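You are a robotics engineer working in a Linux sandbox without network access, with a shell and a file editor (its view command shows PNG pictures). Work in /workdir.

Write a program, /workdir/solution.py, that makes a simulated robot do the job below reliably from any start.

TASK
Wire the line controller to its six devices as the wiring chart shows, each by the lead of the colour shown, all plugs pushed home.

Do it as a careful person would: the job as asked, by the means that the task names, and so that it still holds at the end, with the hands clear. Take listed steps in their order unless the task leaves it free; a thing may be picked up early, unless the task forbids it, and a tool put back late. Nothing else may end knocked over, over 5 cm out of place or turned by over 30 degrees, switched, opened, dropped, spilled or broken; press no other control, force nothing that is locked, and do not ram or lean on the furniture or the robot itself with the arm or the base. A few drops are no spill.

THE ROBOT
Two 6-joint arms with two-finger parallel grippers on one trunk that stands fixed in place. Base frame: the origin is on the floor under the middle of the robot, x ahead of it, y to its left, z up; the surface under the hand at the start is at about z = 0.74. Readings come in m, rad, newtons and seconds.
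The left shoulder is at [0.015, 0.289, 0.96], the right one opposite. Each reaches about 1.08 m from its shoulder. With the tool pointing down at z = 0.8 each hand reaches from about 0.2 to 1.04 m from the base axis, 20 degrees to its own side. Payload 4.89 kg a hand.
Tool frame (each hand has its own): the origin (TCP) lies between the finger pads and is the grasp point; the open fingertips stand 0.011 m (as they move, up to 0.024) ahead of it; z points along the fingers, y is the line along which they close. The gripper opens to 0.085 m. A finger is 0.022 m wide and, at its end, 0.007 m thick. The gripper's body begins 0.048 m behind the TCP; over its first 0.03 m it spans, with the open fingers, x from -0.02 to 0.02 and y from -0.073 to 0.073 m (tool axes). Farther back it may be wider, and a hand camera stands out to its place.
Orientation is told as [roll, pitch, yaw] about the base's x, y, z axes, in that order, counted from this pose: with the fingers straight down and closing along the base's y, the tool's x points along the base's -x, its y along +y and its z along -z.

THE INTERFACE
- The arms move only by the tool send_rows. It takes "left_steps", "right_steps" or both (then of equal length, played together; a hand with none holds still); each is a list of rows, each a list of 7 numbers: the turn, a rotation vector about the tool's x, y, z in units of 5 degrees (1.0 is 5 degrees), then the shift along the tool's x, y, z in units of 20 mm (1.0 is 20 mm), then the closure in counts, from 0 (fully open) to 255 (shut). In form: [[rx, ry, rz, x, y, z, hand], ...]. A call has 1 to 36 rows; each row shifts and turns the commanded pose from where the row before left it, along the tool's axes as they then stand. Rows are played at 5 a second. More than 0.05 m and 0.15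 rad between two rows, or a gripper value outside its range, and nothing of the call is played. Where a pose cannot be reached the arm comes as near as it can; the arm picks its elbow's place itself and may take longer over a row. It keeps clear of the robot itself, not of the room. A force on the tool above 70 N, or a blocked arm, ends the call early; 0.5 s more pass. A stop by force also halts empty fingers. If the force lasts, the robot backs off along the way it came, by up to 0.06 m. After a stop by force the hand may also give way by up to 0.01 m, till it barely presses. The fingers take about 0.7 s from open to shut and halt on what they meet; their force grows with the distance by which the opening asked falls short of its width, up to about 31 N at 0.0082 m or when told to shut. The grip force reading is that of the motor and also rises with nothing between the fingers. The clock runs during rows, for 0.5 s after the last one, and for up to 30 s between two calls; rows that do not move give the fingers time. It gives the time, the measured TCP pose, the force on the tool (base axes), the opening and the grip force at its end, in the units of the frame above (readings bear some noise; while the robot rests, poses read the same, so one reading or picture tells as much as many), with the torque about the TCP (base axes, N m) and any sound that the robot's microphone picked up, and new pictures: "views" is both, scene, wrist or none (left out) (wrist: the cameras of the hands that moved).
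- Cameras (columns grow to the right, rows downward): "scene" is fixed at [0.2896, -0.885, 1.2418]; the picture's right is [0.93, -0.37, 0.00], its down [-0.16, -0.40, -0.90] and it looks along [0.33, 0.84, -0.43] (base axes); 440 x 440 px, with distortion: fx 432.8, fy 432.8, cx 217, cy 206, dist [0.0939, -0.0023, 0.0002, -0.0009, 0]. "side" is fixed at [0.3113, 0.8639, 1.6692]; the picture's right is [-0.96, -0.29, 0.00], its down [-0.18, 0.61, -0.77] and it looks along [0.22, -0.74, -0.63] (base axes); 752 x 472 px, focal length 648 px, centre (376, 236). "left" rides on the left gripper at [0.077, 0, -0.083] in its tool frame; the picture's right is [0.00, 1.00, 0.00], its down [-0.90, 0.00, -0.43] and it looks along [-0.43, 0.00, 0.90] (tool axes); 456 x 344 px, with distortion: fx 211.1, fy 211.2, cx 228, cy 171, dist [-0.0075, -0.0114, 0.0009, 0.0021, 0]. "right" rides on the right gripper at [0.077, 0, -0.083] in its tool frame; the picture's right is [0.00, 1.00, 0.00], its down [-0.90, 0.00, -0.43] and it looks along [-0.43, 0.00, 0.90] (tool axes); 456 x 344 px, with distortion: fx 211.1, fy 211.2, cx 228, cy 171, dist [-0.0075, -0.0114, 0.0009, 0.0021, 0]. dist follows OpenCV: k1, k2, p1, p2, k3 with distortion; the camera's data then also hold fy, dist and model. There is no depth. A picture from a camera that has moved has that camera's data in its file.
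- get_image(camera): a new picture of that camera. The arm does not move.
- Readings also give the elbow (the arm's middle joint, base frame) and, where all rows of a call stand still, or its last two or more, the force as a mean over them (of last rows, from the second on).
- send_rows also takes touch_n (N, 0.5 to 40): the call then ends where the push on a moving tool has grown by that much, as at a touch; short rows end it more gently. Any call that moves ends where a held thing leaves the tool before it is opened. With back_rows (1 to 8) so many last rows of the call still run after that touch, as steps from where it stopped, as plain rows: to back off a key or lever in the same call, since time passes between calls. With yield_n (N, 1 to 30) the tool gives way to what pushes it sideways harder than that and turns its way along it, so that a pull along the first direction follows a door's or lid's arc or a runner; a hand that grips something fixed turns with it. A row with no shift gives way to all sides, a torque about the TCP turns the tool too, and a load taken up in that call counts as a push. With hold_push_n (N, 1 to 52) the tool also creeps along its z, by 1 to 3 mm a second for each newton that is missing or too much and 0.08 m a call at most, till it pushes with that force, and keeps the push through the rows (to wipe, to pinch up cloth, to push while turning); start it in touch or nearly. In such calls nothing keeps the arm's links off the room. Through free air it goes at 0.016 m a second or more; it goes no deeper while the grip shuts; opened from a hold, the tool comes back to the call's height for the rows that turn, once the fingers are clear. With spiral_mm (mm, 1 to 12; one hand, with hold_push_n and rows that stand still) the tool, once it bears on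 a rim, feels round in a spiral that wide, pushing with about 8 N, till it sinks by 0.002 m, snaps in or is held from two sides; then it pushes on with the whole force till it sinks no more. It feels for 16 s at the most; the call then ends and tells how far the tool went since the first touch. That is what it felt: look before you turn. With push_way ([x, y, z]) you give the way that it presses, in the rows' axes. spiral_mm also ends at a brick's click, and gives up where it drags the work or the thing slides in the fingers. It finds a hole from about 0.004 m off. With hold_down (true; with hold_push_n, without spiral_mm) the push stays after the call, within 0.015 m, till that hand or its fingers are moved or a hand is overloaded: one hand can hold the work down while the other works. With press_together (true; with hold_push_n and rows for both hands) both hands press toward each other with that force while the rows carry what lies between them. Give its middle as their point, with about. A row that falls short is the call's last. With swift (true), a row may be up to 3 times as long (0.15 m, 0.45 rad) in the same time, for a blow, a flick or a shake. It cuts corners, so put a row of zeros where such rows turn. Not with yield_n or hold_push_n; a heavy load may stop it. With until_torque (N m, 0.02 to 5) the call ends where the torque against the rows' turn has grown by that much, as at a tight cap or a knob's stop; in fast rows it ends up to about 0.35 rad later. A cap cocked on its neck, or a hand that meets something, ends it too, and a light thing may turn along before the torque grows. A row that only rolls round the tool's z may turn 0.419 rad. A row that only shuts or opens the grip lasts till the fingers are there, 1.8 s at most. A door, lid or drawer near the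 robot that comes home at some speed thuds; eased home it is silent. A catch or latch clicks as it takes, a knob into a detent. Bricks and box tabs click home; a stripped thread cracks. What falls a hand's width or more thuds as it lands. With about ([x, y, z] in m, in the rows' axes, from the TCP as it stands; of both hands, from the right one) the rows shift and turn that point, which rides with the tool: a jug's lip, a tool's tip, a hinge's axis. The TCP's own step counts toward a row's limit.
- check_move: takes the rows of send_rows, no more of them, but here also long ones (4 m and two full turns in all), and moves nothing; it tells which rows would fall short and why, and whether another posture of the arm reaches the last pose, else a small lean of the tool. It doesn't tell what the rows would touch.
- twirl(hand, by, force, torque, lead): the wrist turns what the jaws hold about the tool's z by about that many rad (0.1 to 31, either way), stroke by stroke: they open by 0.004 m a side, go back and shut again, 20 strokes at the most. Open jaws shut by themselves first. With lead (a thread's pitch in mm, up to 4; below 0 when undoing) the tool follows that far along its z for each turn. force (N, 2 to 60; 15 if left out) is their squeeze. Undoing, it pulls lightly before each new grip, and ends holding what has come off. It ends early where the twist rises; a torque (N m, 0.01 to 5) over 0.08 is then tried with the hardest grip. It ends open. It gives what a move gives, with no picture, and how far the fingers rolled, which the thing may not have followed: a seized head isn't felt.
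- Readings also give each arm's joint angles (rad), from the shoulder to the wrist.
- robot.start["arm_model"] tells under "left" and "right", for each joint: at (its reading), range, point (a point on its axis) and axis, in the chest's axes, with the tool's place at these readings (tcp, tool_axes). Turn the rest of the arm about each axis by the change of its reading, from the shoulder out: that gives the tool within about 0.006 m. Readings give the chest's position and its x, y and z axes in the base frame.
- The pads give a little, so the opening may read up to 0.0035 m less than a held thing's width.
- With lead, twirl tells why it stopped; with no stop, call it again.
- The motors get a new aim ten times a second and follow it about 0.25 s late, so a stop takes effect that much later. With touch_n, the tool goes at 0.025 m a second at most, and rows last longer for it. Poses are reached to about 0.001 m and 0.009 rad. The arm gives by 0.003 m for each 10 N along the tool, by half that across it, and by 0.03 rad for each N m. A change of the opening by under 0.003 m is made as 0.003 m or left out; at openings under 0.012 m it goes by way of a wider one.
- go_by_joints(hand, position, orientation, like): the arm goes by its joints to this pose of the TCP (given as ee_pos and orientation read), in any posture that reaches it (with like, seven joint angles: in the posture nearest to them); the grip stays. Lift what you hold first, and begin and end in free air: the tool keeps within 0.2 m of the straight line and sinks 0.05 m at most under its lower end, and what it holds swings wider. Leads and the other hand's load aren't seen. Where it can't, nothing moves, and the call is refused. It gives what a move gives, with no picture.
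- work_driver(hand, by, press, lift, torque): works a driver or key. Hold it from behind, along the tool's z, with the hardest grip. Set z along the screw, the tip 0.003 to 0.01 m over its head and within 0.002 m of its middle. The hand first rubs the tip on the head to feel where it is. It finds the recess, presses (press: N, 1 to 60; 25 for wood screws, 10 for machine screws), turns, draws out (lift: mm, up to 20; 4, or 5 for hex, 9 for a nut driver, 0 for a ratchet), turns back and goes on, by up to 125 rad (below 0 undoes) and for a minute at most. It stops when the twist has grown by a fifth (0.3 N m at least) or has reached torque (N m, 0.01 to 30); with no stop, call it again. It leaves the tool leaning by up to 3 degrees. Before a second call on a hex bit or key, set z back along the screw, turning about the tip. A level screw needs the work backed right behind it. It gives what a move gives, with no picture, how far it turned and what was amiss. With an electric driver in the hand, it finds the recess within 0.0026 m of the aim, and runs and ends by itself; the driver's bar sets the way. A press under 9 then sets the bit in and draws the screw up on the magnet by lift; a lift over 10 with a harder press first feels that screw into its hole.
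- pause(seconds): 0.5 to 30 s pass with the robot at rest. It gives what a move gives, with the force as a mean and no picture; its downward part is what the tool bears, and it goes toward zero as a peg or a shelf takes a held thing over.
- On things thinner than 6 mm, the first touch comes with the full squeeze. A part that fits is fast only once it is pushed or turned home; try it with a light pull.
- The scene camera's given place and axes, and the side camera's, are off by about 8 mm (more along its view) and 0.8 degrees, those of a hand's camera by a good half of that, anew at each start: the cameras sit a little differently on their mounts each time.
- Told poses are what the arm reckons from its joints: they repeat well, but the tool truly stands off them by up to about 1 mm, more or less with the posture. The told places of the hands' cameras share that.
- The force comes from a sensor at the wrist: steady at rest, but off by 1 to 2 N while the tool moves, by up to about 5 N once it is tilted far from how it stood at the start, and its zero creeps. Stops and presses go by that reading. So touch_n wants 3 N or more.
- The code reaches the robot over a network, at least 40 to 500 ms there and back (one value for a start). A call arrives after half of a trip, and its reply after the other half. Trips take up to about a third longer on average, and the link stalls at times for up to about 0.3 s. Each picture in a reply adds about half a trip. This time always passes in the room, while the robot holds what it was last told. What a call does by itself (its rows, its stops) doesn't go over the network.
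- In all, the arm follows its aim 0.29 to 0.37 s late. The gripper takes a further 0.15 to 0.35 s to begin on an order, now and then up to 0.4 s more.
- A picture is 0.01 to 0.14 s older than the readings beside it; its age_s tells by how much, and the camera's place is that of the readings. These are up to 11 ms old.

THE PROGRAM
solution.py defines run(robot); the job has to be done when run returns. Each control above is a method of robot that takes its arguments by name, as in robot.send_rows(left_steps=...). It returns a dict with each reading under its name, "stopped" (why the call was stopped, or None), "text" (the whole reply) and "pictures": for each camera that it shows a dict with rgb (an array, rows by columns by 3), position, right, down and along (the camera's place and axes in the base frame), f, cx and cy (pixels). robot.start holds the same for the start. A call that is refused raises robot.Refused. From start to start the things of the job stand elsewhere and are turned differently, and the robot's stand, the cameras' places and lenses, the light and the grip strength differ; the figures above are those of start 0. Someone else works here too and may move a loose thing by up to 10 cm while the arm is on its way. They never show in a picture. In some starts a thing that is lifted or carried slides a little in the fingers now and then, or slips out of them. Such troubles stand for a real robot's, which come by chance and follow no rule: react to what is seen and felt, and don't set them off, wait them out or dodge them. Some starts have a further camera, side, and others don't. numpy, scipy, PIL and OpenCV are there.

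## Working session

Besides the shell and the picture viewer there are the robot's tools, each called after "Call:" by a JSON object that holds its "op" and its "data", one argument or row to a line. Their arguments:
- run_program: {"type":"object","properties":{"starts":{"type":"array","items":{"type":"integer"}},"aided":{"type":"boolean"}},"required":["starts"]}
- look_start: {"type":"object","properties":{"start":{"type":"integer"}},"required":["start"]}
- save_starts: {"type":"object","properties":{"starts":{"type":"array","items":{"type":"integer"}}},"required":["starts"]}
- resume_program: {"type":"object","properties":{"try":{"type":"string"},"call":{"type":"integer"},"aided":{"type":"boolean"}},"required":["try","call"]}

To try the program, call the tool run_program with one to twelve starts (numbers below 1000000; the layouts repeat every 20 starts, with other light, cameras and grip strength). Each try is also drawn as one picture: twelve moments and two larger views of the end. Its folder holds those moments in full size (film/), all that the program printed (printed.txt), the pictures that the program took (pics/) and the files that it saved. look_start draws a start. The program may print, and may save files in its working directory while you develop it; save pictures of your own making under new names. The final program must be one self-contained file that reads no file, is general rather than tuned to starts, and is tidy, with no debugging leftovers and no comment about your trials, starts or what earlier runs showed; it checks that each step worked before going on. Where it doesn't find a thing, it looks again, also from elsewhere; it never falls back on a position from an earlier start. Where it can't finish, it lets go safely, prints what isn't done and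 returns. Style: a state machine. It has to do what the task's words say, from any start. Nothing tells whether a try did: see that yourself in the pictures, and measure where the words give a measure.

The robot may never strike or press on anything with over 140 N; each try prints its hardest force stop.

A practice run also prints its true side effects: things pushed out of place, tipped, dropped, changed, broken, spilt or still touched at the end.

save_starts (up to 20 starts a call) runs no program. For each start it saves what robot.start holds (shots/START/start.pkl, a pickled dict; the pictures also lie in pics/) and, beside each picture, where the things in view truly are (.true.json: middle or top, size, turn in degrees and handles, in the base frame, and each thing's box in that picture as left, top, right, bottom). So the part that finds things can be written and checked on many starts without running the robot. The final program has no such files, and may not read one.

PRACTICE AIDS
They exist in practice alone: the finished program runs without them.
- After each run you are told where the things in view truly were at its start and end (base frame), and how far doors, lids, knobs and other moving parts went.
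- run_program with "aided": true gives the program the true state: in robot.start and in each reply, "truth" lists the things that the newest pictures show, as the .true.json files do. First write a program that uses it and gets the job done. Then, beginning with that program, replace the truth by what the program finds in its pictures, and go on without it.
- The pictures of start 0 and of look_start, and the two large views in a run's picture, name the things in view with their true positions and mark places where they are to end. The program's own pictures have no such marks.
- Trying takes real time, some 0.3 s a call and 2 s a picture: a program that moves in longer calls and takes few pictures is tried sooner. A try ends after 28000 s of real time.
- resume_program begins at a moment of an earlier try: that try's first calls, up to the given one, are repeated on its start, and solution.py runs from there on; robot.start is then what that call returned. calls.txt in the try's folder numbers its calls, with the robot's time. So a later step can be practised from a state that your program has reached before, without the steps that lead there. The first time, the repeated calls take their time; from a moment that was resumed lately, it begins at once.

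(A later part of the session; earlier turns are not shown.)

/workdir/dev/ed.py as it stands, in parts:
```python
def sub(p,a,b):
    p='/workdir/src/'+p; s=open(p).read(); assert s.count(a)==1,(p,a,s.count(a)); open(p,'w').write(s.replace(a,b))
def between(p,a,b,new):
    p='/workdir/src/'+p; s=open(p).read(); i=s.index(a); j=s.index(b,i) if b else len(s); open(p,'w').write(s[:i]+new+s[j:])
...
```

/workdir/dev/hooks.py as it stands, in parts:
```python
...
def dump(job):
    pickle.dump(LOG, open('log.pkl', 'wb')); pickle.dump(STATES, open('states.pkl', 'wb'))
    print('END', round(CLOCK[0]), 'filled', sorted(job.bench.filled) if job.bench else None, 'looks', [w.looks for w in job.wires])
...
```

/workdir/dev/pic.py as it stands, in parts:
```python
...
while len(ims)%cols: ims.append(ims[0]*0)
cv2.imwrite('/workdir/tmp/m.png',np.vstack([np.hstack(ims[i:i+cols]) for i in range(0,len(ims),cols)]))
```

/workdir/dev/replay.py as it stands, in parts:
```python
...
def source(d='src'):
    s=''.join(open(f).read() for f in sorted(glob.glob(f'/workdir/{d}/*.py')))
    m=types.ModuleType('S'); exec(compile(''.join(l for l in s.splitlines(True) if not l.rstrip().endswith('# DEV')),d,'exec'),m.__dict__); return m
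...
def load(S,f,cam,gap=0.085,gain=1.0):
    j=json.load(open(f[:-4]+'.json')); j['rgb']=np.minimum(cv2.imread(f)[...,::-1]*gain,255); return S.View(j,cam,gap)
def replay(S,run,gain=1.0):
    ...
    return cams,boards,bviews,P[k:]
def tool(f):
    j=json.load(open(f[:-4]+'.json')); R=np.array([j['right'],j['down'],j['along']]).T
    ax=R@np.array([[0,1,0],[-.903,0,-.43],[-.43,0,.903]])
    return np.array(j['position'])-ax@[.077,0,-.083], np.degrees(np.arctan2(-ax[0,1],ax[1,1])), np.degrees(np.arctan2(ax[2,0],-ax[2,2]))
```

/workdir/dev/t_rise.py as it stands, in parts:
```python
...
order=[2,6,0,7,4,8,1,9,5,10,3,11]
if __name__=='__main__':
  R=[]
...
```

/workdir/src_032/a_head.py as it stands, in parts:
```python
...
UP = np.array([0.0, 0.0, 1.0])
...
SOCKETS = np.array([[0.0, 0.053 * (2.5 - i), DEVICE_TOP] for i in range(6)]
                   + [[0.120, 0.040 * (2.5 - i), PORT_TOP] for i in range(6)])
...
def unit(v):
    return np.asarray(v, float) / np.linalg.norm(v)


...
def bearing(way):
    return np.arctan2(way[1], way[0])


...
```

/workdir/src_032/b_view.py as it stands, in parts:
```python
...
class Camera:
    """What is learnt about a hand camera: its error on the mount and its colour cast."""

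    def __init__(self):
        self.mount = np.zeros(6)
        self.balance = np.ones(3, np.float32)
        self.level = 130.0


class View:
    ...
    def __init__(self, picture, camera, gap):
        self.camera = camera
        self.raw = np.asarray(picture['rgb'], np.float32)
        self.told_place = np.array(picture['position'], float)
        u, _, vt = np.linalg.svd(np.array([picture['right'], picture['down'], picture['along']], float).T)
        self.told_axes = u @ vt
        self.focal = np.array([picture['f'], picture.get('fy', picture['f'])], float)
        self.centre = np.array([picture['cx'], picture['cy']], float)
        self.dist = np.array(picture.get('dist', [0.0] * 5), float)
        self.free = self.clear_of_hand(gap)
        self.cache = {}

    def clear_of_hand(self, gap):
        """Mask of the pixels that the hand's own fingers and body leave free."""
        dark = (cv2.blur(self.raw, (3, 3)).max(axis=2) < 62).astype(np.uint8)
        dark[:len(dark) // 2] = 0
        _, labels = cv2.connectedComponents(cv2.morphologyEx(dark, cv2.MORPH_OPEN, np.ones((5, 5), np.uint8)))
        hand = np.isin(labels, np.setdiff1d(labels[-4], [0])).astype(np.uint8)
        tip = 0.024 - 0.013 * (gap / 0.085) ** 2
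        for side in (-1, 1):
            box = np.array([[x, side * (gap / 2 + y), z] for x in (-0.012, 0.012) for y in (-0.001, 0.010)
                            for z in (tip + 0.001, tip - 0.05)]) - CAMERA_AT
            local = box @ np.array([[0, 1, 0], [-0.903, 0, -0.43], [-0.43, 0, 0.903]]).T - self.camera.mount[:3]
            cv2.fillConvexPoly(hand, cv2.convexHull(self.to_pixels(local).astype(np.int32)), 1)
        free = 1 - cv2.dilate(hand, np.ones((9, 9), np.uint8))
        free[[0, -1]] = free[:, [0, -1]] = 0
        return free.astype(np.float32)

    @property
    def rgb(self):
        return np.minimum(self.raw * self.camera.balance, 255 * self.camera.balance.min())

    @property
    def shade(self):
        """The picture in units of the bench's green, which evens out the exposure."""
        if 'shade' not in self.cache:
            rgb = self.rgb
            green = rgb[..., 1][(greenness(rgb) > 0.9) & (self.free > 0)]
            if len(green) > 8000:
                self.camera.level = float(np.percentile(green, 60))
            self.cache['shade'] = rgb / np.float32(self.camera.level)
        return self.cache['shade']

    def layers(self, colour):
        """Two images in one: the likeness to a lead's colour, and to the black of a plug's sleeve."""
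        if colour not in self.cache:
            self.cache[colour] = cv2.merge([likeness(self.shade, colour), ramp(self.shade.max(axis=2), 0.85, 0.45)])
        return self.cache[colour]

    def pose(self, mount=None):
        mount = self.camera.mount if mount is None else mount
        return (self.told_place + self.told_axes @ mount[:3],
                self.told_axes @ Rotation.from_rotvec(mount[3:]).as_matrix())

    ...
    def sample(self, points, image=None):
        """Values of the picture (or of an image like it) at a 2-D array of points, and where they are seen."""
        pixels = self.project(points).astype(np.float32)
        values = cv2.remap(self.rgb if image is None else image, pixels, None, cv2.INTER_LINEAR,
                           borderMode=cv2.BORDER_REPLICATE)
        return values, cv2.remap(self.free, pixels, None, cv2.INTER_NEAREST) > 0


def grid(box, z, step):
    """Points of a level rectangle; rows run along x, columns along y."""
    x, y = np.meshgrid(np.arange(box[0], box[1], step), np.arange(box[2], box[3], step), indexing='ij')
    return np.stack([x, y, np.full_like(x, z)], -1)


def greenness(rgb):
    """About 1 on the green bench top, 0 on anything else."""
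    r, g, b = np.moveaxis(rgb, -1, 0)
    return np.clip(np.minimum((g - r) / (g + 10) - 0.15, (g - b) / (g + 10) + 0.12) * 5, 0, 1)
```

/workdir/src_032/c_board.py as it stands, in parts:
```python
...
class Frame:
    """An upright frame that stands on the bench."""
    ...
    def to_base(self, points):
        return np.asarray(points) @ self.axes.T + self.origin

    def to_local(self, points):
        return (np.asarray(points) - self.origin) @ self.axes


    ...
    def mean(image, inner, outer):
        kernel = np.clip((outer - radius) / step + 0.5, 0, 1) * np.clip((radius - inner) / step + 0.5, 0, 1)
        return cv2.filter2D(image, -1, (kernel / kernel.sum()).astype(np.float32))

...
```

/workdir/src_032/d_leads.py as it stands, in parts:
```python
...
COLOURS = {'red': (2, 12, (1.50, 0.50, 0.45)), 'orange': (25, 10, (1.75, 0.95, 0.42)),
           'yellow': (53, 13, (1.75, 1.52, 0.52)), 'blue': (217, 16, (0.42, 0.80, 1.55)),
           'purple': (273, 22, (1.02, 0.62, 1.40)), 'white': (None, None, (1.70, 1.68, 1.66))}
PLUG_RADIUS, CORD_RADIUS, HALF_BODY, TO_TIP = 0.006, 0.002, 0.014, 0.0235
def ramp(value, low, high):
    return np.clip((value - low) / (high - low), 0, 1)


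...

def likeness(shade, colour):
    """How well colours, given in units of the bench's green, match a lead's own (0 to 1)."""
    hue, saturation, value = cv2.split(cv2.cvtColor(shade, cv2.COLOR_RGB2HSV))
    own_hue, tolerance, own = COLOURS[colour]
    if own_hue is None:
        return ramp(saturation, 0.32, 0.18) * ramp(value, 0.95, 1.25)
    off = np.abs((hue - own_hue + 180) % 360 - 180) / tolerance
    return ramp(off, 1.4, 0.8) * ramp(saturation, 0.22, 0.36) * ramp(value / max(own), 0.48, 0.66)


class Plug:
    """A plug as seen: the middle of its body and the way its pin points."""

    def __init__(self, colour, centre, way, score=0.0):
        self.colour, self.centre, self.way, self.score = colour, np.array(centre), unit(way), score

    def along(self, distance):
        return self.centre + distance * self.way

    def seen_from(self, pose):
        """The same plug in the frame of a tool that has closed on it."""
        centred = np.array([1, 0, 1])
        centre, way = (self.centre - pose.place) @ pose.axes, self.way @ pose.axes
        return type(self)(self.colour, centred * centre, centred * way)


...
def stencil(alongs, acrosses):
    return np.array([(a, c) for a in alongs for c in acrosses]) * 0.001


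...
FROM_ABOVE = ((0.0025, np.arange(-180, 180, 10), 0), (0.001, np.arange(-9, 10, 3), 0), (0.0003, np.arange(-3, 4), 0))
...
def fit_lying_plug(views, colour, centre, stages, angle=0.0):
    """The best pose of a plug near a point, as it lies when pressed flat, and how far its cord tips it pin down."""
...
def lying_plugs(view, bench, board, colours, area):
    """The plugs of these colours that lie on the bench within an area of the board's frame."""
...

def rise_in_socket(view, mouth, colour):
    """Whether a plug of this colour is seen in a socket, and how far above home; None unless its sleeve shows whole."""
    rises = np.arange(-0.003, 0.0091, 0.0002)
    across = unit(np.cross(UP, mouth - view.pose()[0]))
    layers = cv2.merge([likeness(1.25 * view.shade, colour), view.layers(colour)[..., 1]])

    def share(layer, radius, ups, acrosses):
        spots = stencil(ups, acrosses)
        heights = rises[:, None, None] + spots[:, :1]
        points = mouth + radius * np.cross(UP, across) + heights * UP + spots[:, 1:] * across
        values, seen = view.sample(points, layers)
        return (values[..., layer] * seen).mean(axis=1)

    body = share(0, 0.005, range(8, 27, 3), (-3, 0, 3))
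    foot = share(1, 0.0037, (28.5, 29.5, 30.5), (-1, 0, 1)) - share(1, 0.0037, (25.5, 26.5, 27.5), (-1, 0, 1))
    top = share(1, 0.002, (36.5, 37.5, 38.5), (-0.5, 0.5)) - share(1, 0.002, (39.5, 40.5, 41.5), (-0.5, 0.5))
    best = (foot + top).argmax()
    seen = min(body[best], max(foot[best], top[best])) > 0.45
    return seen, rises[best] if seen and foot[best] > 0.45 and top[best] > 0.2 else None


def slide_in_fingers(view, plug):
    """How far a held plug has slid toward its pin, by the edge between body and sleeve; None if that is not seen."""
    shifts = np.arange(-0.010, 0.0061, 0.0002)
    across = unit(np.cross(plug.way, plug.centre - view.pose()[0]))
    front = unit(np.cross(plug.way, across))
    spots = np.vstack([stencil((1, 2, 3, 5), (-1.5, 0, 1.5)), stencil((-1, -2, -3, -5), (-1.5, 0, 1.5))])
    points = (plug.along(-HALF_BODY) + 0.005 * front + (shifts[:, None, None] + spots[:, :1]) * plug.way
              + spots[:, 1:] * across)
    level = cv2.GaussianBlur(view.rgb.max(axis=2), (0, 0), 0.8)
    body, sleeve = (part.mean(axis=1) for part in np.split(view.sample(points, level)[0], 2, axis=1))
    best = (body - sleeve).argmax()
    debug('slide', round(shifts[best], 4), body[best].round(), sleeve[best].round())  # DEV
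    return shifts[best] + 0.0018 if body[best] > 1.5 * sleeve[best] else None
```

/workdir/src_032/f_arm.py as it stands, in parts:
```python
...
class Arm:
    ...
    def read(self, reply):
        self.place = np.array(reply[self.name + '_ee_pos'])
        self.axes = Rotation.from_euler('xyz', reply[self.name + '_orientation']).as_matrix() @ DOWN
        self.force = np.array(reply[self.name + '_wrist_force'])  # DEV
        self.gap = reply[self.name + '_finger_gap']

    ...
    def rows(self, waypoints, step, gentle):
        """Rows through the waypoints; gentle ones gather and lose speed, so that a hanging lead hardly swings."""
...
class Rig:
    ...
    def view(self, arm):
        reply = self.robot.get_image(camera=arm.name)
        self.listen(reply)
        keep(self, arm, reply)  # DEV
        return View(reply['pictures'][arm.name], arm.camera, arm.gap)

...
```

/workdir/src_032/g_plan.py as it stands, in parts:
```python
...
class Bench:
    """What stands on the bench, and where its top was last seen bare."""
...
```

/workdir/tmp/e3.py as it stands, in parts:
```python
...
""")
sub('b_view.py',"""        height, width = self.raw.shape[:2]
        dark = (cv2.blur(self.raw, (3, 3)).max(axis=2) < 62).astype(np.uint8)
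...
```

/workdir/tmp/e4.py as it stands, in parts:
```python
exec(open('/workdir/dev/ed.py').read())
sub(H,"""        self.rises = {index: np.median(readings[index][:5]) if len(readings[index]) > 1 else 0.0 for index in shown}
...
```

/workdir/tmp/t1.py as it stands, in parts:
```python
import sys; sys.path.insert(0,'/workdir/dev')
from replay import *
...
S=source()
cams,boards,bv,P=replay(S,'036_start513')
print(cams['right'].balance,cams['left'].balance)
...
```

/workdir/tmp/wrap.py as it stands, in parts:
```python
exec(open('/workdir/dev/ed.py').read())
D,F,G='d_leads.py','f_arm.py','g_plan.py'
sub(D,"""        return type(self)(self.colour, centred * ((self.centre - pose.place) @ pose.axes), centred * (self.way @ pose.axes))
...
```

```bash
cd /workdir; grep -n "likeness(\|\.shade" src/*.py; cat > tmp/e5.py <<'E'
exec(open('/workdir/dev/ed.py').read())
between('d_leads.py','def likeness(shade, colour):','class Plug:','''def to_hsv(rgb):
    return cv2.split(cv2.cvtColor(np.float32(rgb), cv2.COLOR_RGB2HSV))


def undo_glare(shade, ceiling):
    """Hue, saturation and value of a picture; where it is cut off at the ceiling, those of the leads that look so."""
    hue, saturation, value = to_hsv(shade)
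    true, _, owns = zip(*(entry for entry in COLOURS.values() if entry[0] is not None))
    looks = to_hsv(np.minimum([owns], ceiling))[0][0]
    cut = value > 0.98 * ceiling
    hue[cut] += np.interp(hue[cut], looks, true - looks, period=360)
    value[cut] = np.maximum(value[cut], np.max(owns))
    return hue, saturation, value


def likeness(hue, saturation, value, colour):
    """How well colours, with values in units of the bench's green, match a lead's own (0 to 1)."""
    own_hue, tolerance, own = COLOURS[colour]
    if own_hue is None:
        return ramp(saturation, 0.32, 0.18) * ramp(value, 0.95, 1.25)
    off = np.abs((hue - own_hue + 180) % 360 - 180) / tolerance
    return ramp(off, 1.4, 0.8) * ramp(saturation, 0.22, 0.36) * ramp(value / max(own), 0.48, 0.66)


''')
between('b_view.py','''    @property
    def shade(self):''','    def pose(self','''    @property
    def hsv(self):
        """Hue, saturation and value; the value is in units of the bench's green, which evens out the exposure."""
        if 'hsv' not in self.cache:
            rgb, camera = self.rgb, self.camera
            green = rgb[..., 1][(greenness(rgb) > 0.9) & (self.free > 0)]
            if len(green) > 8000:
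                camera.level = float(np.percentile(green, 60))
            self.cache['hsv'] = undo_glare(rgb / camera.level, 255 * camera.balance.min() / camera.level)
        return self.cache['hsv']

    def layers(self, colour):
        """Two images in one: the likeness to a lead's colour, and to the black of a plug's sleeve."""
        if colour not in self.cache:
            self.cache[colour] = cv2.merge([likeness(*self.hsv, colour), ramp(self.hsv[2], 0.85, 0.45)])
        return self.cache[colour]

''')
sub('d_leads.py',"""    layers = cv2.merge([likeness(1.25 * view.shade, colour), view.layers(colour)[..., 1]])
""","""    hue, saturation, value = view.hsv
    layers = cv2.merge([likeness(hue, saturation, 1.25 * value, colour), view.layers(colour)[..., 1]])
""")
E
python tmp/e5.py; cat > dev/t_glare.py <<'E'
"detection of lying plugs in close looks, at several exposures; reference = old code at own exposure"
import sys; sys.path.insert(0,'/workdir/dev')
from replay import *
from multiprocessing import Pool
cv2.setNumThreads(1)
LEVELS=(0,80,190,215,235)
def job(run):
    mods={'old':source('src_032'),'new':source()}; O=mods['old']
    cams,boards,bv,P=replay(O,run); out=[]
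    looks=[(n,h,f) for n,h,f in P if 0.87<tool(f)[0][2]<0.9 and 5<tool(f)[2]<15][::2]
    for n,h,f in looks:
        v=load(O,f,cams[h]); v.shade; lev=cams[h].level; b=boards[h]
        bench=O.Bench(b,O.Frame(*b.to_base([0.2,0,0]),b.yaw)); x,y,_=b.to_local(tool(f)[0]); area=(x-.12,x+.15,y-.13,y+.13)
        ref=[p for p in O.lying_plugs(v,bench,b,list(O.COLOURS),area) if p.score>0.88]
        if not ref or lev>165: continue
        for name,S in mods.items():
            for L in LEVELS:
                cam=S.Camera(); cam.mount,cam.balance=cams[h].mount,cams[h].balance
                w=load(S,f,cam,gain=L/lev if L else 1.0)
                for p in ref:
                    sc={c:S.fit_lying_plug([w],c,p.centre,S.FROM_ABOVE[2:],S.bearing(p.way))[0].score for c in S.COLOURS}
                    own=sc.pop(p.colour); out.append((name,L,p.colour,own,max(sc.values())))
    return out
if __name__=='__main__':
    runs=[f'031_start{s}' for s in range(400,412)]+['036_start500','036_start528','036_start577','036_start578','036_start579','036_start595']
    R=sum(Pool(4).map(job,runs),[])
    for c in ('red','orange','yellow','blue','purple','white'):
        for name in ('old','new'):
            print(c.ljust(7),name,end=' ')
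            for L in LEVELS:
                a=np.array([r[3:] for r in R if r[:3]==(name,L,c)])
                print(f'| L{L} p5 {np.percentile(a[:,0],5):.2f} ok {(a[:,0]>.68).mean():.2f} wrong {a[:,1].max():.2f}',end=' ')
            print(len(a))
E
time python dev/t_glare.py
```

```text
src/b_view.py:61:            self.cache[colour] = cv2.merge([likeness(self.shade, colour), ramp(self.shade.max(axis=2), 0.85, 0.45)])
src/d_leads.py:26:def likeness(shade, colour):
src/d_leads.py:152:    layers = cv2.merge([likeness(1.25 * view.shade, colour), view.layers(colour)[..., 1]])
red     old | L0 p5 0.96 ok 1.00 wrong 0.27 | L80 p5 0.40 ok 0.91 wrong 0.27 | L190 p5 0.96 ok 1.00 wrong 0.27 | L215 p5 0.95 ok 1.00 wrong 0.27 | L235 p5 0.91 ok 1.00 wrong 0.29 33
red     new | L0 p5 0.96 ok 1.00 wrong 0.27 | L80 p5 0.40 ok 0.91 wrong 0.27 | L190 p5 0.96 ok 1.00 wrong 0.27 | L215 p5 0.95 ok 1.00 wrong 0.28 | L235 p5 0.91 ok 1.00 wrong 0.37 33
orange  old | L0 p5 0.93 ok 1.00 wrong 0.35 | L80 p5 0.33 ok 0.93 wrong 0.35 | L190 p5 0.46 ok 0.51 wrong 0.92 | L215 p5 0.33 ok 0.19 wrong 0.97 | L235 p5 0.25 ok 0.00 wrong 0.87 70
orange  new | L0 p5 0.93 ok 1.00 wrong 0.35 | L80 p5 0.33 ok 0.93 wrong 0.35 | L190 p5 0.58 ok 0.90 wrong 0.76 | L215 p5 0.57 ok 0.76 wrong 0.75 | L235 p5 0.51 ok 0.60 wrong 0.87 70
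yellow  old | L0 p5 0.98 ok 1.00 wrong 0.26 | L80 p5 0.94 ok 0.97 wrong 0.26 | L190 p5 0.92 ok 1.00 wrong 0.34 | L215 p5 0.78 ok 1.00 wrong 0.40 | L235 p5 0.57 ok 0.78 wrong 0.38 40
yellow  new | L0 p5 0.98 ok 1.00 wrong 0.26 | L80 p5 0.94 ok 0.97 wrong 0.26 | L190 p5 0.92 ok 1.00 wrong 0.34 | L215 p5 0.78 ok 1.00 wrong 0.46 | L235 p5 0.71 ok 0.95 wrong 0.59 40
blue    old | L0 p5 0.94 ok 1.00 wrong 0.26 | L80 p5 0.94 ok 0.98 wrong 0.26 | L190 p5 0.94 ok 1.00 wrong 0.27 | L215 p5 0.78 ok 1.00 wrong 0.29 | L235 p5 0.61 ok 0.87 wrong 0.30 53
blue    new | L0 p5 0.94 ok 1.00 wrong 0.26 | L80 p5 0.94 ok 0.98 wrong 0.26 | L190 p5 0.94 ok 1.00 wrong 0.27 | L215 p5 0.91 ok 1.00 wrong 0.31 | L235 p5 0.81 ok 1.00 wrong 0.39 53
purple  old | L0 p5 0.93 ok 1.00 wrong 0.38 | L80 p5 0.83 ok 0.94 wrong 0.38 | L190 p5 0.90 ok 1.00 wrong 0.41 | L215 p5 0.78 ok 1.00 wrong 0.41 | L235 p5 0.72 ok 0.98 wrong 0.38 54
purple  new | L0 p5 0.93 ok 1.00 wrong 0.38 | L80 p5 0.83 ok 0.94 wrong 0.38 | L190 p5 0.90 ok 1.00 wrong 0.41 | L215 p5 0.79 ok 1.00 wrong 0.46 | L235 p5 0.74 ok 1.00 wrong 0.52 54
white   old | L0 p5 0.98 ok 1.00 wrong 0.25 | L80 p5 0.69 ok 0.94 wrong 0.25 | L190 p5 0.89 ok 1.00 wrong 0.25 | L215 p5 0.59 ok 0.90 wrong 0.25 | L235 p5 0.45 ok 0.00 wrong 0.25 51
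white   new | L0 p5 0.98 ok 1.00 wrong 0.25 | L80 p5 0.69 ok 0.94 wrong 0.25 | L190 p5 0.98 ok 1.00 wrong 0.25 | L215 p5 0.98 ok 1.00 wrong 0.25 | L235 p5 0.98 ok 1.00 wrong 0.25 51
real	1m44.974s
user	3m11.583s
sys	0m4.060s
```

```bash
cd /workdir; cat > tmp/e6.py <<'E'
exec(open('/workdir/dev/ed.py').read())
between('d_leads.py','def undo_glare(','def likeness(','''def undo_glare(shade, ceiling):
    """Hue, saturation and value of a picture whose channels are cut off at a ceiling, which turns orange yellowish."""
    hue, saturation, value = to_hsv(shade)
    orange, _, own = COLOURS['orange']
    turned = np.clip(to_hsv(np.minimum(1.15 * np.array([[own]]), ceiling))[0].item(), orange + 5, 53)
    cut = value > 0.98 * ceiling
    hue[cut] = np.interp(hue[cut], (0, orange, turned, 60, 360), (0, orange, orange + 5, 57, 360))
    value[cut] = np.maximum(value[cut], max(own))
    return hue, saturation, value


''')
sub('b_view.py','''            rgb, camera = self.rgb, self.camera
            green = rgb[..., 1][(greenness(rgb) > 0.9) & (self.free > 0)]
            if len(green) > 8000:
                camera.level = float(np.percentile(green, 60))
            self.cache['hsv'] = undo_glare(rgb / camera.level, 255 * camera.balance.min() / camera.level)
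''','''            self.cache['hsv'] = undo_glare(self.rgb / self.level, 255 * self.camera.balance.min() / self.level)
''')
sub('b_view.py','''        self.free = self.clear_of_hand(gap)
''','''        green = self.rgb[..., 1][greenness(self.rgb) > 0.9]
        if len(green) > 8000:
            camera.level = float(np.percentile(green, 60))
        self.level = camera.level
        self.free = self.clear_of_hand(gap)
''')
sub('b_view.py','.max(axis=2) < 62)','.max(axis=2) < 0.45 * self.level)')
sub('b_view.py','its error on the mount and its colour cast','its error on the mount, its colour cast and its exposure')
E
python tmp/e6.py; sed -i "s/for name in ('old','new'):/for name in ('new',):/; s/for name,S in mods.items():/for name,S in list(mods.items())[1:]:/" dev/t_glare.py; python dev/t_glare.py
cat > tmp/t2.py <<'E'
import sys; sys.path.insert(0,'/workdir/dev')
from replay import *
O,S=source('src_032'),source(); ims=[]
for run,hand in (('036_start502','left'),('036_start513','right'),('036_start574','left'),('031_start404','right')):
    cams,boards,bv,P=replay(S,run)
    Q=[f for n,h,f in P if h==hand]
    for f in (next(f for f in Q if 0.87<tool(f)[0][2]<0.9 and 5<tool(f)[2]<15), next(f for f in Q if tool(f)[0][2]<0.83 and tool(f)[2]>40), next(f for f in Q if tool(f)[2]<-44 and tool(f)[0][2]<0.88)):
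        gap=0.085 if 5<tool(f)[2]<15 else 0.02
        v=load(S,f,cams[hand],gap); o=load(O,f,cams[hand],gap); im=v.raw[...,::-1].astype(np.uint8).copy()
        for w,c in ((o,(0,0,255)),(v,(0,255,255))): cv2.drawContours(im,cv2.findContours(w.free.astype(np.uint8),cv2.RETR_LIST,cv2.CHAIN_APPROX_NONE)[0],-1,c,1)
        cv2.putText(im,f'{run[-3:]} {v.level:.0f}',(4,16),0,.55,(255,0,255),2); ims.append(cv2.resize(im,None,fx=.8,fy=.8,interpolation=cv2.INTER_AREA))
cv2.imwrite('/workdir/tmp/m.png',np.vstack([np.hstack(ims[i::3]) for i in range(3)]))
E
python tmp/t2.py
```

```text
red     new | L0 p5 0.96 ok 1.00 wrong 0.27 | L80 p5 0.96 ok 1.00 wrong 0.27 | L190 p5 0.96 ok 1.00 wrong 0.27 | L215 p5 0.95 ok 1.00 wrong 0.28 | L235 p5 0.91 ok 1.00 wrong 0.37 33
orange  new | L0 p5 0.93 ok 1.00 wrong 0.35 | L80 p5 0.93 ok 1.00 wrong 0.35 | L190 p5 0.60 ok 0.93 wrong 0.76 | L215 p5 0.58 ok 0.90 wrong 0.75 | L235 p5 0.53 ok 0.66 wrong 0.89 70
yellow  new | L0 p5 0.98 ok 1.00 wrong 0.26 | L80 p5 0.98 ok 1.00 wrong 0.26 | L190 p5 0.92 ok 1.00 wrong 0.34 | L215 p5 0.78 ok 1.00 wrong 0.46 | L235 p5 0.71 ok 0.95 wrong 0.59 40
blue    new | L0 p5 0.94 ok 1.00 wrong 0.26 | L80 p5 0.94 ok 1.00 wrong 0.26 | L190 p5 0.93 ok 1.00 wrong 0.27 | L215 p5 0.75 ok 1.00 wrong 0.31 | L235 p5 0.57 ok 0.83 wrong 0.39 53
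purple  new | L0 p5 0.93 ok 1.00 wrong 0.38 | L80 p5 0.93 ok 1.00 wrong 0.38 | L190 p5 0.89 ok 1.00 wrong 0.41 | L215 p5 0.78 ok 1.00 wrong 0.46 | L235 p5 0.72 ok 0.98 wrong 0.52 54
white   new | L0 p5 0.98 ok 1.00 wrong 0.25 | L80 p5 0.98 ok 1.00 wrong 0.25 | L190 p5 0.98 ok 1.00 wrong 0.25 | L215 p5 0.98 ok 1.00 wrong 0.25 | L235 p5 0.98 ok 1.00 wrong 0.25 51
```

View /workdir/tmp/m.png

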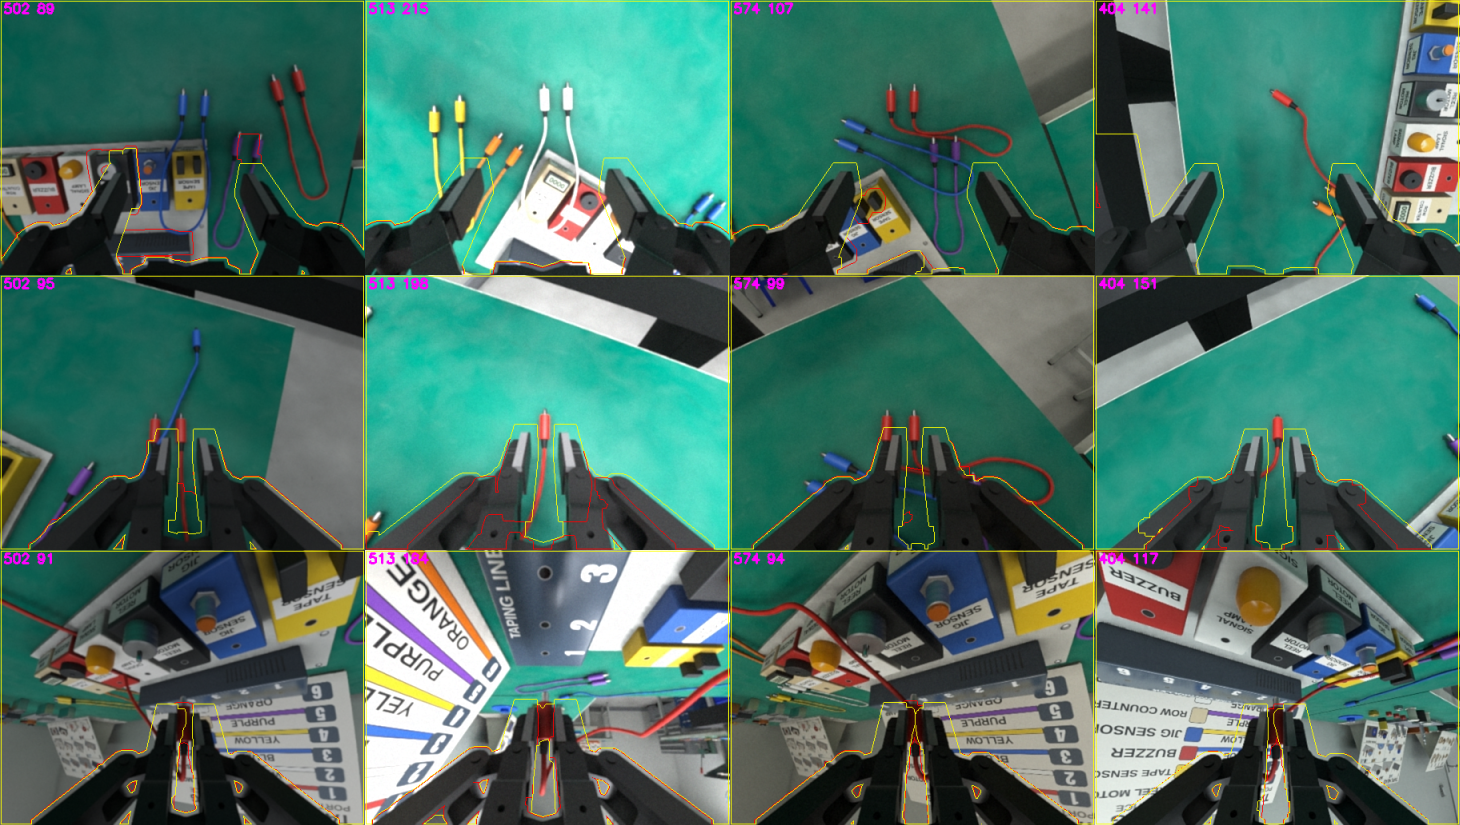

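```bash
cd /workdir
cat > tmp/t3.py <<'E'
import sys; sys.path.insert(0,'/workdir/dev')
from replay import *
S=source(); rows=[]
for run,idx,col in (('036_start500',8,'blue'),('036_start528',10,'purple'),('036_start577',8,'blue'),('036_start513',10,'purple')):
    cams,boards,bv,P=replay(S,run); b=boards['right']; ims=[]; txt=[]
    for n,h,f in P[-17:]:
        v=load(S,f,cams[h])
        if (n,h,f) not in P[-15:]: continue
        m=b.to_base(S.SOCKETS[idx]); across=S.unit(np.cross(S.UP,m-v.pose()[0]))
        g=S.grid((-0.012,0.056,-0.012,0.012),0,0.00025); pts=m+g[::-1,:,:1]*S.UP+g[::-1,:,1:2]*across
        rgb,_=v.sample(pts); lay=v.sample(pts,v.layers(col))[0]
        ims.append(rgb[...,::-1].astype(np.uint8).copy()); r=S.rise_in_socket(v,m,col)
        cv2.putText(ims[-1],f'{int(r[0])} {"-" if r[1] is None else round(r[1]*1000,1)}',(2,14),0,.45,(0,255,255),1)
    rows.append(np.hstack(ims))
cv2.imwrite('/workdir/tmp/m.png',np.vstack(rows))
E
python tmp/t3.py
```

```text
(no output)
```

View /workdir/tmp/m.png

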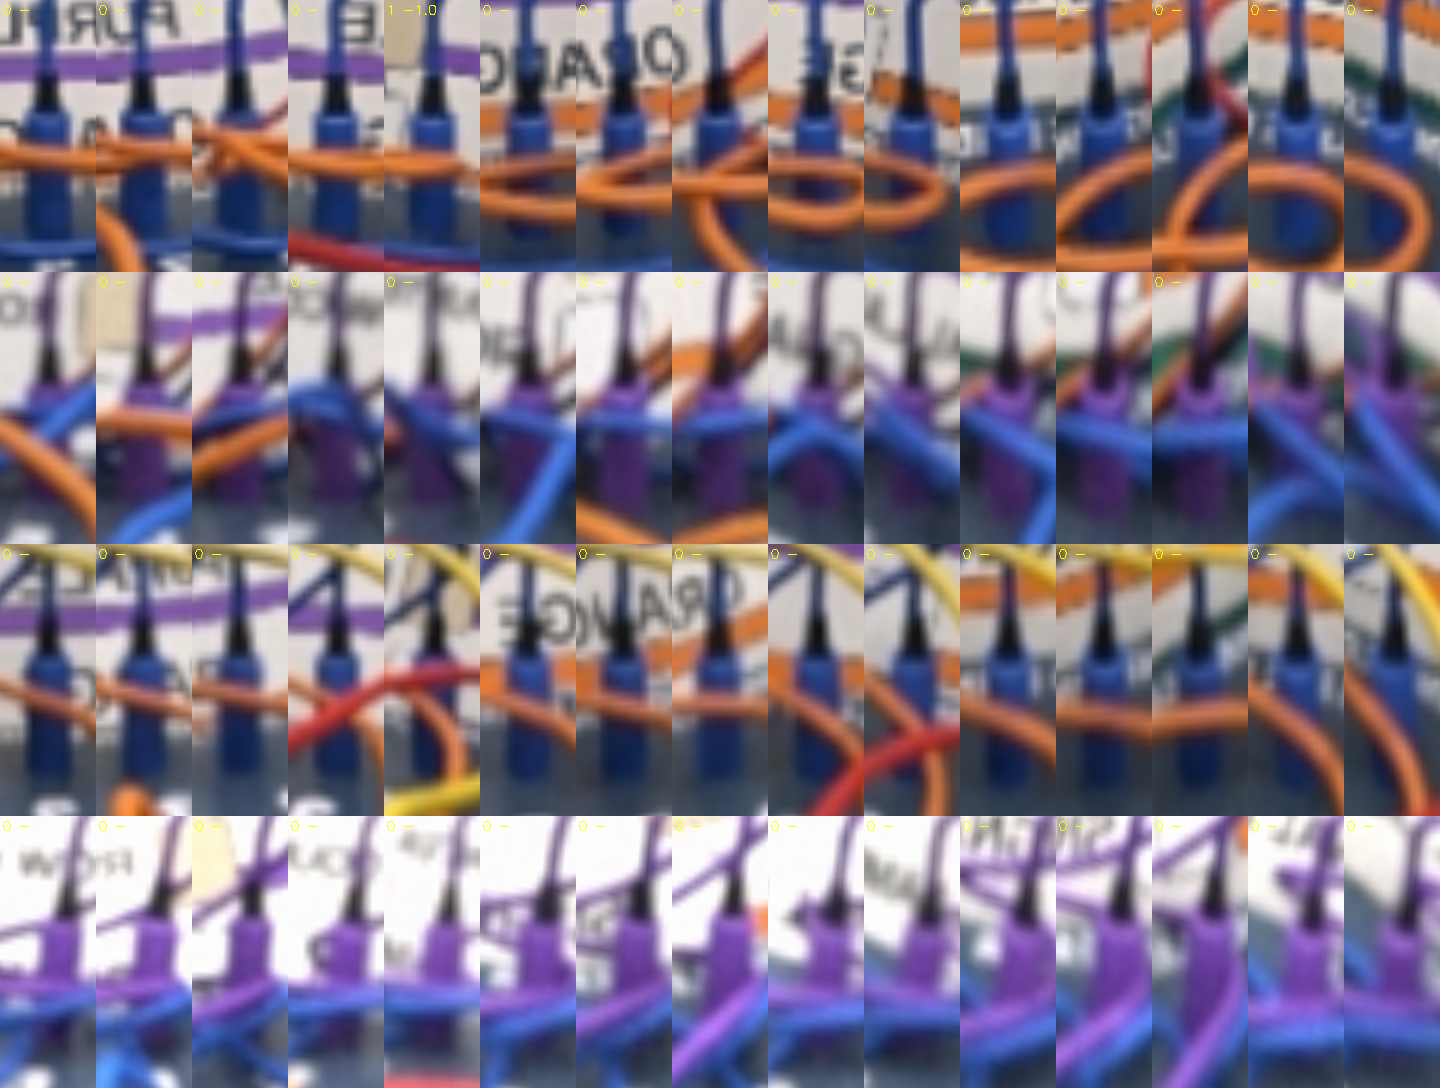

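```bash
cd /workdir; cat > tmp/e7.py <<'E'
exec(open('/workdir/dev/ed.py').read())
sub('d_leads.py',"""    hue[cut] = np.interp(hue[cut], (0, orange, turned, 60, 360), (0, orange, orange + 5, 57, 360))
""","""    hue[cut] = np.interp(hue[cut], (0, orange, turned, 60, 180, 200, 217, 360),
                         (0, orange, orange + 5, 57, 180, 212, 217, 360))
""")
sub('d_leads.py','''"""Hue, saturation and value of a picture whose channels are cut off at a ceiling, which turns orange yellowish."""''',
'''"""Hue, saturation and value of a picture that is cut off at a ceiling, which turns orange and blue greenward."""''')
between('d_leads.py','def rise_in_socket(','def slide_in_fingers(','''def rise_in_socket(view, mouth, colour):
    """Whether a plug of this colour is seen in a socket, and how far its foot's higher side stands above home.

    The height is None unless the plug's sleeve shows whole.
    """
    rises, leans = map(np.ravel, np.meshgrid(np.arange(-0.003, 0.0091, 0.0002), np.arange(-0.2, 0.21, 0.02)))
    across = unit(np.cross(UP, mouth - view.pose()[0]))
    hue, saturation, value = view.hsv
    layers = cv2.merge([likeness(hue, saturation, 1.8 * value, colour), view.layers(colour)[..., 1]])

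    def share(layer, radius, ups, acrosses):
        spots = stencil(ups, acrosses)
        heights = rises[:, None, None] + spots[:, :1]
        asides = spots[:, 1:] + leans[:, None, None] * heights
        values, seen = view.sample(mouth + radius * np.cross(UP, across) + heights * UP + asides * across, layers)
        return (values[..., layer] * seen).mean(axis=1)

    body = share(0, 0.005, range(8, 27, 3), (-3, 0, 3))
    foot = share(1, 0.0037, (28.5, 29.5, 30.5), (-1, 0, 1)) - share(1, 0.0037, (25.5, 26.5, 27.5), (-1, 0, 1))
    top = share(1, 0.002, (36.5, 37.5, 38.5), (-0.5, 0.5)) - share(1, 0.002, (39.5, 40.5, 41.5), (-0.5, 0.5))
    middle = share(1, 0.0015, (32, 34, 36), (-2, 0, 2)) - share(1, 0.0, (32, 34, 36), (-4.5, 4.5))
    best = (foot + top + middle).argmax()
    seen = body[best] > 0.3 and middle[best] > 0.3 and max(foot[best], top[best]) > 0.45
    whole = seen and foot[best] > 0.45 and top[best] > 0.2
    return seen, rises[best] + PLUG_RADIUS * abs(leans[best]) if whole else None


''')
E
python tmp/e7.py; cat > dev/t_seat.py <<'E'
"end inspection redone on saved pictures: plugs not seen, few readings, highest rises; and wrong-colour / empty sockets 'seen'"
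import sys; sys.path.insert(0,'/workdir/dev')
from replay import *
from statistics import median_low
from multiprocessing import Pool
cv2.setNumThreads(1)
col=dict(zip([2,0,4,1,5,3,6,7,8,9,10,11],['red','white','blue','yellow','purple','orange']*2))
def job(run):
    S=source(); cams,boards,bv,P=replay(S,run); b=boards['right']; n=1
    while P[-n][0]-P[-n-1][0]<=2: n+=1
    V=[load(S,f,cams[h]) for _,h,f in P[-n-3:]][3:]
    R={i:[S.rise_in_socket(v,b.to_base(S.SOCKETS[i]),col[i]) for v in V] for i in range(12)}
    # empty places: 20 mm beside the ports, and an empty board at the start
    E=sum(S.rise_in_socket(v,b.to_base(S.SOCKETS[i]),col[i])[0] for v in bv['right'] for i in range(12))
    B=sum(any(S.rise_in_socket(v,b.to_base(S.SOCKETS[i]+[0,0.02,0]),col[i])[0] for v in V) for i in range(6,12))
    M={i:[r*1000 for s,r in R[i] if r is not None] for i in R}
    med={i:median_low(m[:5]) for i,m in M.items() if len(m)>1}
    return f"{run[-3:]} n{n} unseen {[i for i in R if not any(s for s,_ in R[i])]} few {[i for i in M if len(M[i])<2]} mid {np.median(list(med.values())):.1f} top {[(i,round(float(med[i]),1)) for i in sorted(med,key=med.get)[-2:]]} empty {E} beside {B}"
if __name__=='__main__':
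    runs=sys.argv[1:] or [d.split('/')[-1] for d in sorted(glob.glob('/workdir/runs/03[016]_*')) if not d.endswith('536')]
    print('\n'.join(Pool(4).map(job,runs)))
E
python dev/t_seat.py
```

```text
304 n8 unseen [] few [] mid -0.1 top [(8, 0.1), (0, 0.2)] empty 0 beside 0
306 n14 unseen [] few [] mid 0.1 top [(6, 0.5), (2, 1.1)] empty 0 beside 0
307 n6 unseen [] few [] mid 0.3 top [(0, 0.9), (2, 1.0)] empty 0 beside 0
309 n15 unseen [] few [7] mid 0.2 top [(10, 0.5), (2, 1.0)] empty 0 beside 0
310 n5 unseen [] few [] mid 0.0 top [(6, 0.5), (10, 0.8)] empty 0 beside 0
312 n15 unseen [] few [] mid 0.1 top [(1, 0.7), (9, 0.9)] empty 0 beside 2
315 n9 unseen [] few [] mid -0.1 top [(11, 0.3), (3, 0.4)] empty 1 beside 1
318 n3 unseen [] few [2, 3, 4] mid -0.2 top [(8, -0.1), (5, 0.1)] empty 0 beside 0
322 n15 unseen [] few [] mid -0.0 top [(10, 0.1), (4, 0.2)] empty 0 beside 0
323 n6 unseen [] few [] mid -0.0 top [(10, 0.1), (4, 0.5)] empty 0 beside 0
333 n14 unseen [] few [] mid 0.1 top [(3, 0.8), (10, 1.3)] empty 0 beside 0
336 n15 unseen [] few [] mid 0.3 top [(1, 1.0), (3, 1.2)] empty 0 beside 0
400 n15 unseen [] few [7, 9] mid 0.6 top [(6, 1.0), (8, 1.7)] empty 0 beside 0
401 n15 unseen [] few [6, 7, 9] mid 0.8 top [(4, 1.2), (11, 1.2)] empty 0 beside 0
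402 n15 unseen [] few [7, 8, 9, 11] mid 0.4 top [(2, 0.6), (6, 0.7)] empty 0 beside 0
403 n8 unseen [] few [7, 9] mid 0.0 top [(2, 0.3), (6, 0.4)] empty 0 beside 0
404 n9 unseen [] few [] mid 0.1 top [(8, 0.3), (9, 0.3)] empty 0 beside 0
405 n15 unseen [] few [7, 10] mid 0.7 top [(3, 1.3), (9, 1.5)] empty 0 beside 1
406 n8 unseen [] few [9, 11] mid 0.2 top [(2, 0.6), (3, 1.0)] empty 0 beside 0
407 n15 unseen [] few [] mid -0.2 top [(11, 0.3), (3, 3.9)] empty 0 beside 0
408 n15 unseen [] few [7] mid 0.6 top [(1, 1.0), (8, 1.6)] empty 0 beside 1
409 n9 unseen [] few [] mid 0.5 top [(11, 0.7), (6, 0.9)] empty 0 beside 0
410 n15 unseen [] few [] mid -0.0 top [(3, 0.6), (8, 0.7)] empty 0 beside 0
411 n8 unseen [] few [] mid 0.1 top [(6, 0.9), (8, 1.4)] empty 0 beside 1
500 n15 unseen [] few [] mid -0.2 top [(10, 0.4), (2, 0.5)] empty 0 beside 0
502 n13 unseen [] few [] mid 0.0 top [(2, 0.5), (6, 1.1)] empty 0 beside 0
513 n15 unseen [11] few [9, 11] mid 0.5 top [(4, 0.8), (10, 2.8)] empty 0 beside 1
524 n14 unseen [] few [9] mid 0.3 top [(10, 0.7), (3, 1.9)] empty 0 beside 1
528 n15 unseen [] few [7] mid 0.3 top [(10, 0.8), (11, 1.0)] empty 0 beside 0
552 n15 unseen [] few [7, 9, 11] mid 1.2 top [(3, 1.4), (4, 1.5)] empty 0 beside 0
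574 n12 unseen [] few [] mid 0.3 top [(9, 0.6), (2, 2.1)] empty 0 beside 1
577 n15 unseen [] few [7, 9, 11] mid 0.5 top [(3, 0.8), (10, 0.9)] empty 0 beside 0
578 n4 unseen [] few [2, 3, 9] mid 0.5 top [(5, 0.6), (0, 0.7)] empty 0 beside 0
579 n14 unseen [] few [9, 11] mid 0.6 top [(2, 1.3), (3, 2.0)] empty 0 beside 0
595 n15 unseen [] few [7, 9] mid 0.5 top [(11, 1.5), (3, 3.4)] empty 0 beside 0
```

```bash
cd /workdir; python - <<'E'
s=open('dev/replay.py').read()
s=s.replace("def tool(f):","""def cached(S,run):
    import os,pickle
    fn=f'/workdir/tmp/cal_{run}.pkl'
    if not os.path.exists(fn):
        cams,boards,bv,P=replay(S,run)
        pickle.dump(({h:c.__dict__ for h,c in cams.items()},{h:[*b.origin,b.yaw] for h,b in boards.items()},P),open(fn,'wb'))
    c,b,P=pickle.load(open(fn,'rb')); cams={h:S.Camera() for h in c}
    for h in c: cams[h].__dict__.update(c[h])
    return cams,{h:S.Frame(*v) for h,v in b.items()},P
def tool(f):""")
open('dev/replay.py','w').write(s)
s=open('dev/t_seat.py').read()
s=s.replace("cams,boards,bv,P=replay(S,run)","cams,boards,P=cached(S,run)")
s=s.replace("    E=sum(S.rise_in_socket(v,b.to_base(S.SOCKETS[i]),col[i])[0] for v in bv['right'] for i in range(12))\n","")
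i=s.index('    return f"{run')
s=s[:i]+'''    return run[-3:],[i for i in R if not any(s for s,_ in R[i])],[i for i in M if len(M[i])<2 and n>4],med,B
if __name__=='__main__':
    runs=sys.argv[1:] or [d.split('/')[-1] for d in sorted(glob.glob('/workdir/runs/03[016]_*')) if not d.endswith('536')]+['027_start213']
    R=Pool(4).map(job,runs)
    print('unseen',[(r[0],r[1]) for r in R if r[1]]); print('few',np.bincount(sum((r[2] for r in R),[]),minlength=12),'beside',sum(r[4] for r in R))
    print('top',sorted(((round(float(v),1),r[0],i) for r in R for i,v in r[3].items()),reverse=True)[:12])
    print('rel',sorted(((round(float(v-np.median(list(r[3].values()))),1),r[0],i) for r in R for i,v in r[3].items()),reverse=True)[:12])
'''
open('dev/t_seat.py','w').write(s)
exec(open('/workdir/dev/ed.py').read())
between('d_leads.py','    middle = share(1, 0.0015','    whole = seen','''    middle = (share(1, 0.0015, (32, 34, 36), (-2, 0, 2)) - share(1, 0.0, (32, 34, 36), (-4.5, 4.5))
              + share(0, 0.002, (20, 23, 26), (-4.5, 4.5)) - share(0, 0.0, (20, 23, 26), (-7.5, 7.5)))
    best = (foot + top + middle - np.abs(leans)).argmax()
    seen = body[best] > 0.3 and middle[best] > 0.3 and max(foot[best], top[best]) > 0.45
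''')
E
time python dev/t_seat.py
```

```text
unseen [('513', [11])]
few [ 0  0  0  0  0  0  2  7  0 11  1  4] beside 15
top [(3.3, '513', 10), (1.7, '400', 8), (1.6, '574', 2), (1.6, '407', 10), (1.4, '595', 11), (1.4, '552', 3), (1.4, '552', 1), (1.4, '405', 9), (1.3, '552', 4), (1.3, '333', 10), (1.2, '595', 8), (1.2, '552', 6)]
rel [(2.6, '513', 10), (2.0, '407', 10), (1.4, '574', 2), (1.3, '400', 8), (1.3, '333', 10), (1.1, '595', 11), (1.1, '502', 6), (1.1, '306', 2), (1.0, '524', 3), (0.9, '595', 8), (0.9, '323', 0), (0.8, '411', 6)]
real	2m8.919s
user	4m6.070s
sys	0m4.980s
```

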